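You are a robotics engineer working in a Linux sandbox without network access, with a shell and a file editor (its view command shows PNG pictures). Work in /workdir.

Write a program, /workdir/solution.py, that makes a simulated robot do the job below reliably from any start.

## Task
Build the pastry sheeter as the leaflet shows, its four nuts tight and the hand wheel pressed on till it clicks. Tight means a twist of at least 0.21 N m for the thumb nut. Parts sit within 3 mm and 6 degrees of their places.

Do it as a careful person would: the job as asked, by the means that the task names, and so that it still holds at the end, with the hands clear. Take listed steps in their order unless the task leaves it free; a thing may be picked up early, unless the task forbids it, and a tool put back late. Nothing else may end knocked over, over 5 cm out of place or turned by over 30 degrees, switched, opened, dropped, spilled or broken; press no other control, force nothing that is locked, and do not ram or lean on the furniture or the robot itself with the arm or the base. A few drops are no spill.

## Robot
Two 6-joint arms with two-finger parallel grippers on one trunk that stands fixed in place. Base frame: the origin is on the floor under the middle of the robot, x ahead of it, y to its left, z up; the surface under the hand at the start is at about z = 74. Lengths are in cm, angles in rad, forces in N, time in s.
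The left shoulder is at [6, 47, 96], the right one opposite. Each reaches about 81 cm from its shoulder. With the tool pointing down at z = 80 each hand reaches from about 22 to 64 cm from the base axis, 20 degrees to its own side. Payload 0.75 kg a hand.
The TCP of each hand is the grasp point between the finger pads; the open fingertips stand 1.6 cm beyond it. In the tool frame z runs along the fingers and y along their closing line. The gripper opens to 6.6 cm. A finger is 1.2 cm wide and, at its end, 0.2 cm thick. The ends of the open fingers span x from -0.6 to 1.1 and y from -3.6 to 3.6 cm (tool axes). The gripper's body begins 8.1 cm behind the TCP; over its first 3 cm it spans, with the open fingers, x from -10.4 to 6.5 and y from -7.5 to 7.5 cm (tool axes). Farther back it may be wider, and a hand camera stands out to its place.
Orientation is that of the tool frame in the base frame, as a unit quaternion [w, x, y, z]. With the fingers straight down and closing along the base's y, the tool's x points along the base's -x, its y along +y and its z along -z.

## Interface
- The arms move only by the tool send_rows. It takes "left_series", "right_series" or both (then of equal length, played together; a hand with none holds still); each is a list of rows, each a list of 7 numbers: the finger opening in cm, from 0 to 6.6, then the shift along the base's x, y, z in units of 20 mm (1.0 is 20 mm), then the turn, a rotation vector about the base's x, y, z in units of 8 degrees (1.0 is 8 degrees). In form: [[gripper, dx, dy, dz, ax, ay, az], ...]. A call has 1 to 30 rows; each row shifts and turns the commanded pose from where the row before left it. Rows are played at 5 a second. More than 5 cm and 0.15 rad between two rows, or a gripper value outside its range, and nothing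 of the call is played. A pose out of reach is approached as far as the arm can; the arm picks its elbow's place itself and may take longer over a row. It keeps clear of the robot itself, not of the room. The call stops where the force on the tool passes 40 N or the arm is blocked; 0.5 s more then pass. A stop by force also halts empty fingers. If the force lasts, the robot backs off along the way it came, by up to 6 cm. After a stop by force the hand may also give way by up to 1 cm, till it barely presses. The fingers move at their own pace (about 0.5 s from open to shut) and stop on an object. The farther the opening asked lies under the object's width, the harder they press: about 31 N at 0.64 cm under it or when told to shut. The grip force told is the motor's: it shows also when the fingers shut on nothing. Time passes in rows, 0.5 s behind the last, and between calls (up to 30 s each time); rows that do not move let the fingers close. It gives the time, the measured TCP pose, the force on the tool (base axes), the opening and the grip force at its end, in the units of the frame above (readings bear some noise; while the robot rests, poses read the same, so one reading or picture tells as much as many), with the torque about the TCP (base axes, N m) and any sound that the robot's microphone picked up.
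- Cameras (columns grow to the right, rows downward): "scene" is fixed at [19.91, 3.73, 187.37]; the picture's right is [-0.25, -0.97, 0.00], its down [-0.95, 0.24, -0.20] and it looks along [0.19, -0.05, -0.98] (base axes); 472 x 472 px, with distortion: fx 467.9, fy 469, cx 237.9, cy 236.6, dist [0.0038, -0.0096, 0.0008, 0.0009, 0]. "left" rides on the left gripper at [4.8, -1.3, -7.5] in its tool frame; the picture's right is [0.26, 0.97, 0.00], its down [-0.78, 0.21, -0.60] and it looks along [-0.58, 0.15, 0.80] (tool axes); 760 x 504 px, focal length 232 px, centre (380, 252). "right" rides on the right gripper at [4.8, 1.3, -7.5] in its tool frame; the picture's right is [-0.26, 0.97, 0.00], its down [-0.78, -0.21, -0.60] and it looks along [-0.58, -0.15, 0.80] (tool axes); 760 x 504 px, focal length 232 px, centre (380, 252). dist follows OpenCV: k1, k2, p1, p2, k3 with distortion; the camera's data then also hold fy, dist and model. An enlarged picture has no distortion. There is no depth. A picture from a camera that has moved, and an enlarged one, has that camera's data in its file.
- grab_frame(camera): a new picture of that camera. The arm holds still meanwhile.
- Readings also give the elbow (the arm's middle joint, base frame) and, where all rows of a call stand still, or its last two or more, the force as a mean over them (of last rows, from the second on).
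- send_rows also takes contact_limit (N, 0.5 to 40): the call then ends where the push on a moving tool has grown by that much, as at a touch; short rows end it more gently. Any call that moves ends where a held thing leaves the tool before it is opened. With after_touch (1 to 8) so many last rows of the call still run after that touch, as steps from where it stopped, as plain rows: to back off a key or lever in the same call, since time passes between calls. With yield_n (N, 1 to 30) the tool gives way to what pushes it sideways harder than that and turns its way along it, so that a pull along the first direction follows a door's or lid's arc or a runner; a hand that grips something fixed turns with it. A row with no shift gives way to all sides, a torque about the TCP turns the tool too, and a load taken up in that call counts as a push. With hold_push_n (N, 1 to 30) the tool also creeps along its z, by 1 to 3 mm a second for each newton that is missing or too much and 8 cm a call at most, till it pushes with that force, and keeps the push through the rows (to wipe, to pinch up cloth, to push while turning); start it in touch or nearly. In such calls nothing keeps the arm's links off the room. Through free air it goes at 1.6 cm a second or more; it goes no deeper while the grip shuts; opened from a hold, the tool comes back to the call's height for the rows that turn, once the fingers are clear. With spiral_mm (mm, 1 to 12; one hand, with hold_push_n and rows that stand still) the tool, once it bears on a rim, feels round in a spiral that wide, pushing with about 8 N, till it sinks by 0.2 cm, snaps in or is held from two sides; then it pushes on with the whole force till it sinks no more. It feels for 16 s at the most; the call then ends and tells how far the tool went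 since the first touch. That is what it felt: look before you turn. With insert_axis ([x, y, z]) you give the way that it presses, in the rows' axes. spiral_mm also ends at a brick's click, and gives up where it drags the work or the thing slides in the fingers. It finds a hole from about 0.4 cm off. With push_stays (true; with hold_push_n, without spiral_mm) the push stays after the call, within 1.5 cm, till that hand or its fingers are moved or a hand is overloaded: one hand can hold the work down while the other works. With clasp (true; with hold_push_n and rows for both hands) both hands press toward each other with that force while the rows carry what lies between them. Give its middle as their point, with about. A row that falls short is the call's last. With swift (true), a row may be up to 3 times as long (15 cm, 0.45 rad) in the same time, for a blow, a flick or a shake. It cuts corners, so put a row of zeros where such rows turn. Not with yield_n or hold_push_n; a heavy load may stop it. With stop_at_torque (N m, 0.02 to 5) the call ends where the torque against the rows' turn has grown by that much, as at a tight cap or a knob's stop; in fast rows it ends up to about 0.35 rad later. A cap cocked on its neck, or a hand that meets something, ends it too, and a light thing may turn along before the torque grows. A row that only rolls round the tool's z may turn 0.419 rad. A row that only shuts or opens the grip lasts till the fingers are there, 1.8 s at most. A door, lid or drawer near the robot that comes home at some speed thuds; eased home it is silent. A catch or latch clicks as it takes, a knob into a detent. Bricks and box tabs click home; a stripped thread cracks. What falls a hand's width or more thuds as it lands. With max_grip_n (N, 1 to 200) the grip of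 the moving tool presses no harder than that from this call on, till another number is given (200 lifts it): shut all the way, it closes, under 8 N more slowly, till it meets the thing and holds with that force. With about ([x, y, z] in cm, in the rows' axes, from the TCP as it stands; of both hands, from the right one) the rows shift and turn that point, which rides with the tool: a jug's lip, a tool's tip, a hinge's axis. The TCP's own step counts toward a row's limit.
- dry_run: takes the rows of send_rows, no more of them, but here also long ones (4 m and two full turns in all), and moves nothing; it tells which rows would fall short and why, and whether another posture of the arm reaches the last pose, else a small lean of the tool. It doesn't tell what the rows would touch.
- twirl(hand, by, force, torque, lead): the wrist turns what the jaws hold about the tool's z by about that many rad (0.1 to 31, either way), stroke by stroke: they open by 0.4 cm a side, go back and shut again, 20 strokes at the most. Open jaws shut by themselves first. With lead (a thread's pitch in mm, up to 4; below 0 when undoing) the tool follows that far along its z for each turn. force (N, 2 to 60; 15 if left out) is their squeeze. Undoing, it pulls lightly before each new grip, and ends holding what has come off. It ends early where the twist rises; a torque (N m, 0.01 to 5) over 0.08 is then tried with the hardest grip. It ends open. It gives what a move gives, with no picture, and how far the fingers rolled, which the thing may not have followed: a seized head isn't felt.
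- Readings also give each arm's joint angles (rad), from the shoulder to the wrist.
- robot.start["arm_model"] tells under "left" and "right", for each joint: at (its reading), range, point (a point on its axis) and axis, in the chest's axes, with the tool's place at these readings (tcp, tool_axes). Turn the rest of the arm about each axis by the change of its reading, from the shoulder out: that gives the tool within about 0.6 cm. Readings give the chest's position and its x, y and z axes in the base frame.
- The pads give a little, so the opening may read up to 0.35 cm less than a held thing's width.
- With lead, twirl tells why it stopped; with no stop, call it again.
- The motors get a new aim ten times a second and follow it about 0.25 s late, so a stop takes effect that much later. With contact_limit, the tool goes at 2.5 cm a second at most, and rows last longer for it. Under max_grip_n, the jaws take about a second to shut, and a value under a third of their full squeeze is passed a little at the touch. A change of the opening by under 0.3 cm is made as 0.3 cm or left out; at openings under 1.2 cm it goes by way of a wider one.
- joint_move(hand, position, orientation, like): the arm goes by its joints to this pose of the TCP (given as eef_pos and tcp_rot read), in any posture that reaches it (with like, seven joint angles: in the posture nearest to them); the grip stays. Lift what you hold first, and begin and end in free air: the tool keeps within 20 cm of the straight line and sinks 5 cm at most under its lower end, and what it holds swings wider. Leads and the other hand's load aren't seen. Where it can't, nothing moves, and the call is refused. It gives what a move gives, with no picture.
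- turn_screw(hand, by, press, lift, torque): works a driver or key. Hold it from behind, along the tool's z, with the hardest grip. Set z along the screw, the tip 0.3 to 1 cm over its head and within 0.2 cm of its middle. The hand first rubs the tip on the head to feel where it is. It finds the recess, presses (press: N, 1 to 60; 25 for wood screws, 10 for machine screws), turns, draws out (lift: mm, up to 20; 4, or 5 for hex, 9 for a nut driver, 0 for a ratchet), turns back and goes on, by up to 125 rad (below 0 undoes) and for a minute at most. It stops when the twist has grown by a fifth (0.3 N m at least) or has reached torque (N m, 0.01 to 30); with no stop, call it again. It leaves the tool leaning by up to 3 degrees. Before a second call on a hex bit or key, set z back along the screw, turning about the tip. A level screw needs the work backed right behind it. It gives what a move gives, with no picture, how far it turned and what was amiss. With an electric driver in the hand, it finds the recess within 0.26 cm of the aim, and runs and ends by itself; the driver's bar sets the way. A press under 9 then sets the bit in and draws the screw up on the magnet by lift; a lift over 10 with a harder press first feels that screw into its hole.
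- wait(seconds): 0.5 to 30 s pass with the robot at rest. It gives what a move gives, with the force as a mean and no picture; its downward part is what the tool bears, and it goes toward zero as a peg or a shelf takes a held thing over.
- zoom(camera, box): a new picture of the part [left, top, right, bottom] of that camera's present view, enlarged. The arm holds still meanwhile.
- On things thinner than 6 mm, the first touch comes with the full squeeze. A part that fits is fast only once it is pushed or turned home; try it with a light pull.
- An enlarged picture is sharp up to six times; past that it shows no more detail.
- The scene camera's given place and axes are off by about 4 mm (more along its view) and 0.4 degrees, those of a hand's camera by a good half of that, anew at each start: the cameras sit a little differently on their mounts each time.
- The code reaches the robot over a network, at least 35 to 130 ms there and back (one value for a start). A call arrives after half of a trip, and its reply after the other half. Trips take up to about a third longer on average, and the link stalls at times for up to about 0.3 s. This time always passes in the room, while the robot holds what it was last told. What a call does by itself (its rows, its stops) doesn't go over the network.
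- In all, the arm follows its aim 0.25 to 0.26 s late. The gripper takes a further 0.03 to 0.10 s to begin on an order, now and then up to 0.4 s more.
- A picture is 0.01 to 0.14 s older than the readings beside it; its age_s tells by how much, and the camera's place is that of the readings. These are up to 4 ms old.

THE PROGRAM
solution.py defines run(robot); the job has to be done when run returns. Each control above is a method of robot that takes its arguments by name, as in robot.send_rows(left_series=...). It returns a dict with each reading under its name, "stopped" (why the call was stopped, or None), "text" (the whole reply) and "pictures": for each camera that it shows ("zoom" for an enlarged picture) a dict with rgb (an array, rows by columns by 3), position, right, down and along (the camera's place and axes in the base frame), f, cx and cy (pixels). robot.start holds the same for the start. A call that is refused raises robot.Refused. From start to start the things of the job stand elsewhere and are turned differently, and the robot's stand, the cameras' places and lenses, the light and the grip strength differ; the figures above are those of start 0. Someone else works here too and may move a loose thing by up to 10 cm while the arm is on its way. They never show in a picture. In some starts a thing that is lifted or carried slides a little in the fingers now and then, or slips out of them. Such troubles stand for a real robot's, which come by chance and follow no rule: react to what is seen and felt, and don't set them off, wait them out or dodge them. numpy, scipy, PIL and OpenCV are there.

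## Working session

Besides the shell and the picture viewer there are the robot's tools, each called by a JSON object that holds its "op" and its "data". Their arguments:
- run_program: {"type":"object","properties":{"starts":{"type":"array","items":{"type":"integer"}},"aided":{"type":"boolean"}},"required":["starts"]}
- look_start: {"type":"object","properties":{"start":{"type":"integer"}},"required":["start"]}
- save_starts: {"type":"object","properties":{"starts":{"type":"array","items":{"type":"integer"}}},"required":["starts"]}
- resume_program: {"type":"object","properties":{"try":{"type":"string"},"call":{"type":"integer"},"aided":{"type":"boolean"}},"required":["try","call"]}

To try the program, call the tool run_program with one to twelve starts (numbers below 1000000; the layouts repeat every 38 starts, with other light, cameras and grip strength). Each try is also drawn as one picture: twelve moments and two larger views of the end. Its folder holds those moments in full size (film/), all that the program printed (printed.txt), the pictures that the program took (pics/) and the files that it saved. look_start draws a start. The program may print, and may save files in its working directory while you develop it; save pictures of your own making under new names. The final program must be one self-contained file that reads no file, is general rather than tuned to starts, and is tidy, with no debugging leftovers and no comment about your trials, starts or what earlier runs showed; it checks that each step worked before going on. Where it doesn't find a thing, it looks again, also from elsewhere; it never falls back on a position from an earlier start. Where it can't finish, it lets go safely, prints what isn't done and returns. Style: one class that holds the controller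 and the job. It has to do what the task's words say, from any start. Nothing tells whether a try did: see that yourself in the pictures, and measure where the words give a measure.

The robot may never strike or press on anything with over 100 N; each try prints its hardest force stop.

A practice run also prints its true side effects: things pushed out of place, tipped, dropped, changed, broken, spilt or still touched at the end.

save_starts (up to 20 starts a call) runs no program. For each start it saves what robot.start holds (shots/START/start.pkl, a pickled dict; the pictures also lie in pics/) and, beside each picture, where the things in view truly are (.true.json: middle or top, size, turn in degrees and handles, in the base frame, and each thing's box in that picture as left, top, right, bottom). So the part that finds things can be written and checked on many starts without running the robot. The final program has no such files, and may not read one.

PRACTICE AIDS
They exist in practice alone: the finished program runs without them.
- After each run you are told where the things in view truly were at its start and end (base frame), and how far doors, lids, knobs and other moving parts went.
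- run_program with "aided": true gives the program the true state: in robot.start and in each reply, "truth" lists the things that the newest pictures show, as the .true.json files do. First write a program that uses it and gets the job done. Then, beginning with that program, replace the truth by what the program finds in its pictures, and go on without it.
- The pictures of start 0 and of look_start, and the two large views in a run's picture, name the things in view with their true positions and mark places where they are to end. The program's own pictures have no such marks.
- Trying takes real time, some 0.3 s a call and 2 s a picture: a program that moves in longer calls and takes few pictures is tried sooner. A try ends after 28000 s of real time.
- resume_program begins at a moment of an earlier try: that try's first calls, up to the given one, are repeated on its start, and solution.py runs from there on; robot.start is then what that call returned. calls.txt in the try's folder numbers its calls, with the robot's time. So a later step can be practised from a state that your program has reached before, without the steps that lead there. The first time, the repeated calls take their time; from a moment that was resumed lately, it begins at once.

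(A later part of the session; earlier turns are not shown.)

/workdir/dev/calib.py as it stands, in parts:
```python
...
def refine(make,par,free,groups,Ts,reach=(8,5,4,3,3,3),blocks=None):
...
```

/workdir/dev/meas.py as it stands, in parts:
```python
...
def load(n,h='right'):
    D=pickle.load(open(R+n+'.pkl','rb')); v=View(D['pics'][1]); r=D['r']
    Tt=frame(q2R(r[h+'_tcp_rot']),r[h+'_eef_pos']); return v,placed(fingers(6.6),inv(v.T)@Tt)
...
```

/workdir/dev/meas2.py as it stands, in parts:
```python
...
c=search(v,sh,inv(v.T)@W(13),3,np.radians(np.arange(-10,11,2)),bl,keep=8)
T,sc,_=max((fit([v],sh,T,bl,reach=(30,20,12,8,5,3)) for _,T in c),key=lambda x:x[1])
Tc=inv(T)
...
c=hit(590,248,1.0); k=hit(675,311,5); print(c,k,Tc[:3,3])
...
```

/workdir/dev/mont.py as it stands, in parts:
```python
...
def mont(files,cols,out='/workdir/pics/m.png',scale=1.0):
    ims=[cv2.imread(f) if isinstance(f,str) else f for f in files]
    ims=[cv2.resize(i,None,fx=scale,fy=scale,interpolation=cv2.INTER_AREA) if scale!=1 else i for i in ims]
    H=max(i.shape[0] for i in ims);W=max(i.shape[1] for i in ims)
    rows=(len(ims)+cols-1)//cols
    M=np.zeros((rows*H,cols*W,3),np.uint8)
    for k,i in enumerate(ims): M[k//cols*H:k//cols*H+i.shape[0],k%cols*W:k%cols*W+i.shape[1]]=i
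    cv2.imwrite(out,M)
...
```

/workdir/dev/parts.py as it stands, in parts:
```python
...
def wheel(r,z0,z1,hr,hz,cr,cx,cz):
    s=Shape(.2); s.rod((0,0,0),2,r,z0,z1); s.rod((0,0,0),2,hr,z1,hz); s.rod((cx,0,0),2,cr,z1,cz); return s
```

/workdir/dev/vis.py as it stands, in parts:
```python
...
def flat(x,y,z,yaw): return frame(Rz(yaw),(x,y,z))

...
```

View /workdir/pics/m.png

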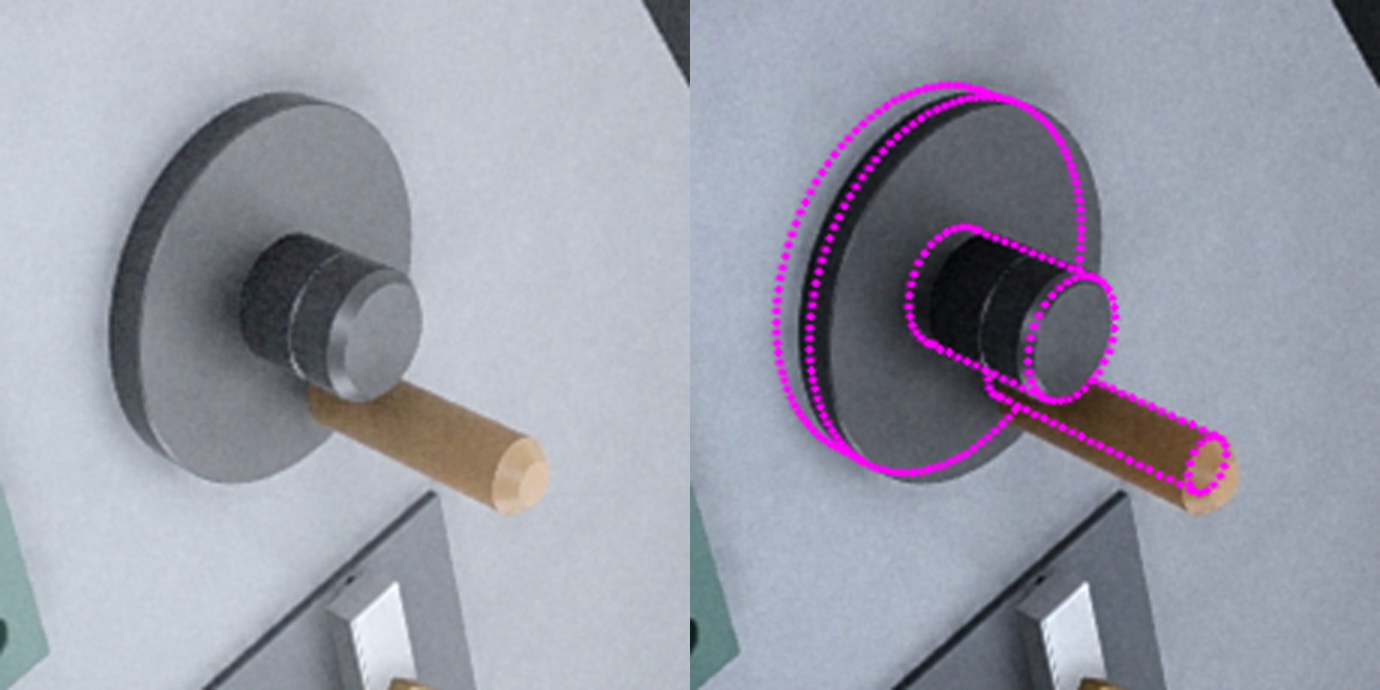

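```bash
cd /workdir && cat >> dev/meas2.py <<'E'
par=dict(r=3.5,z0=0,z1=.8,hr=1.15,hz=3.0,cr=.7,cx=2.5,cz=5.2)
best=max((fit([v],wheel(**par),T@flat(c[0]+dx,c[1]+dy,0,a),bl,reach=(12,8,5,3),prior=(.005,.5)) for a in np.arctan2(k[1]-c[1],k[0]-c[0])+np.array([-.3,0,.3]) for dx in (0,.4,.8) for dy in (0,.4,.8)),key=lambda x:x[1])
par,Ts=refine(wheel,par,['z1','hr','hz','cr','cx','cz'],[[v]],[best[0]],reach=(8,5,4,3,3,3),blocks=[bl]); E=Tc@Ts[0]; print(E[:3,3],E[:3,2])
for s in range(20):
    st=pickle.load(open(f'shots/{s}/start.pkl','rb')); p=st['pictures']['scene']; print(s,p['position'],round(p['f']),end=' | ')
print([j['range'] for j in st['arm_model']['right']['joints']] if 'joints' in st['arm_model']['right'] else st['arm_model']['right'])
mont([f'shots/{s}/pics/000_scene.png' for s in range(20)],5,scale=.75)
E
python3 dev/meas2.py | tail -6
```

```text
0.5409193431259021 [ 6.05 10.28  0.47]
score [0.71]
z1=0.712, hr=1.161, hz=2.692, cr=0.663, cx=2.654, cz=4.996
sd [0.03 0.01 0.03 0.01 0.08 0.07]
[ 5.93 10.18  0.66] [ 0. -0.  1.]
0 [ 19.91   3.73 187.37] 468 | 1 [ 20.55 -90.   147.55] 436 | 2 [ 17.4  -14.49 182.67] 438 | 3 [ 16.77 -94.83 171.81] 631 | 4 [ 21.9  -17.32 186.48] 418 | 5 [  6.35 -26.57 217.19] 600 | 6 [  7.67  27.13 180.52] 415 | 7 [ 25.84  -4.62 180.91] 396 | 8 [ 14.89 -10.21 182.75] 447 | 9 [ 22.82  44.03 166.37] 457 | 10 [ -2.48  19.83 210.42] 555 | 11 [ 24.01  15.55 180.91] 400 | 12 [ 18.61   7.93 179.93] 420 | 13 [ 18.48 -16.38 181.28] 381 | 14 [ 15.36  13.01 186.04] 447 | 15 [ 20.37  17.19 182.85] 390 | 16 [ 12.82   5.43 188.64] 467 | 17 [ 21.17  16.7  181.53] 392 | 18 [ 19.79  29.82 178.84] 411 | 19 [ 14.06  28.36 182.78] 467 | {'at': [0.88383, 0.17191, 0.0, 1.45089, -0.00087, 1.5331, 0.88244], 'range': [[-3.05433, 3.05433], [-1.81514, 1.22173], [0.0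, 0.0], [0.03491, 3.10669], [-3.05433, 3.05433], [-1.8326, 2.19911], [-3.05433, 3.05433]], 'point': [[6.0, -47.0, -4.8], [6.0, -47.0, 0.0], [6.0, -47.0, 0.0], [12.98, -38.49, 28.54], [25.64, -23.05, 27.5], [31.98, -15.33, 26.98], [31.89, -15.45, 16.5]], 'axis': [[0.0, 0.0, 1.0], [-0.7732, 0.6342, 0.0], [0.0, 0.0, 0.0], [-0.7732, 0.6342, 0.0], [0.6333, 0.7721, -0.0521], [-0.7732, 0.6341, -0.0009], [-0.0085, -0.0117, -0.9999]], 'slides': [False, False, False, False, False, False, False], 'tcp': [31.81, -15.56, 7.0], 'tool_axes': [[-1.0, -0.0007, 0.0077], [-0.0007, 0.9999, -0.0117], [-0.0077, -0.0117, -0.9999]]}
```

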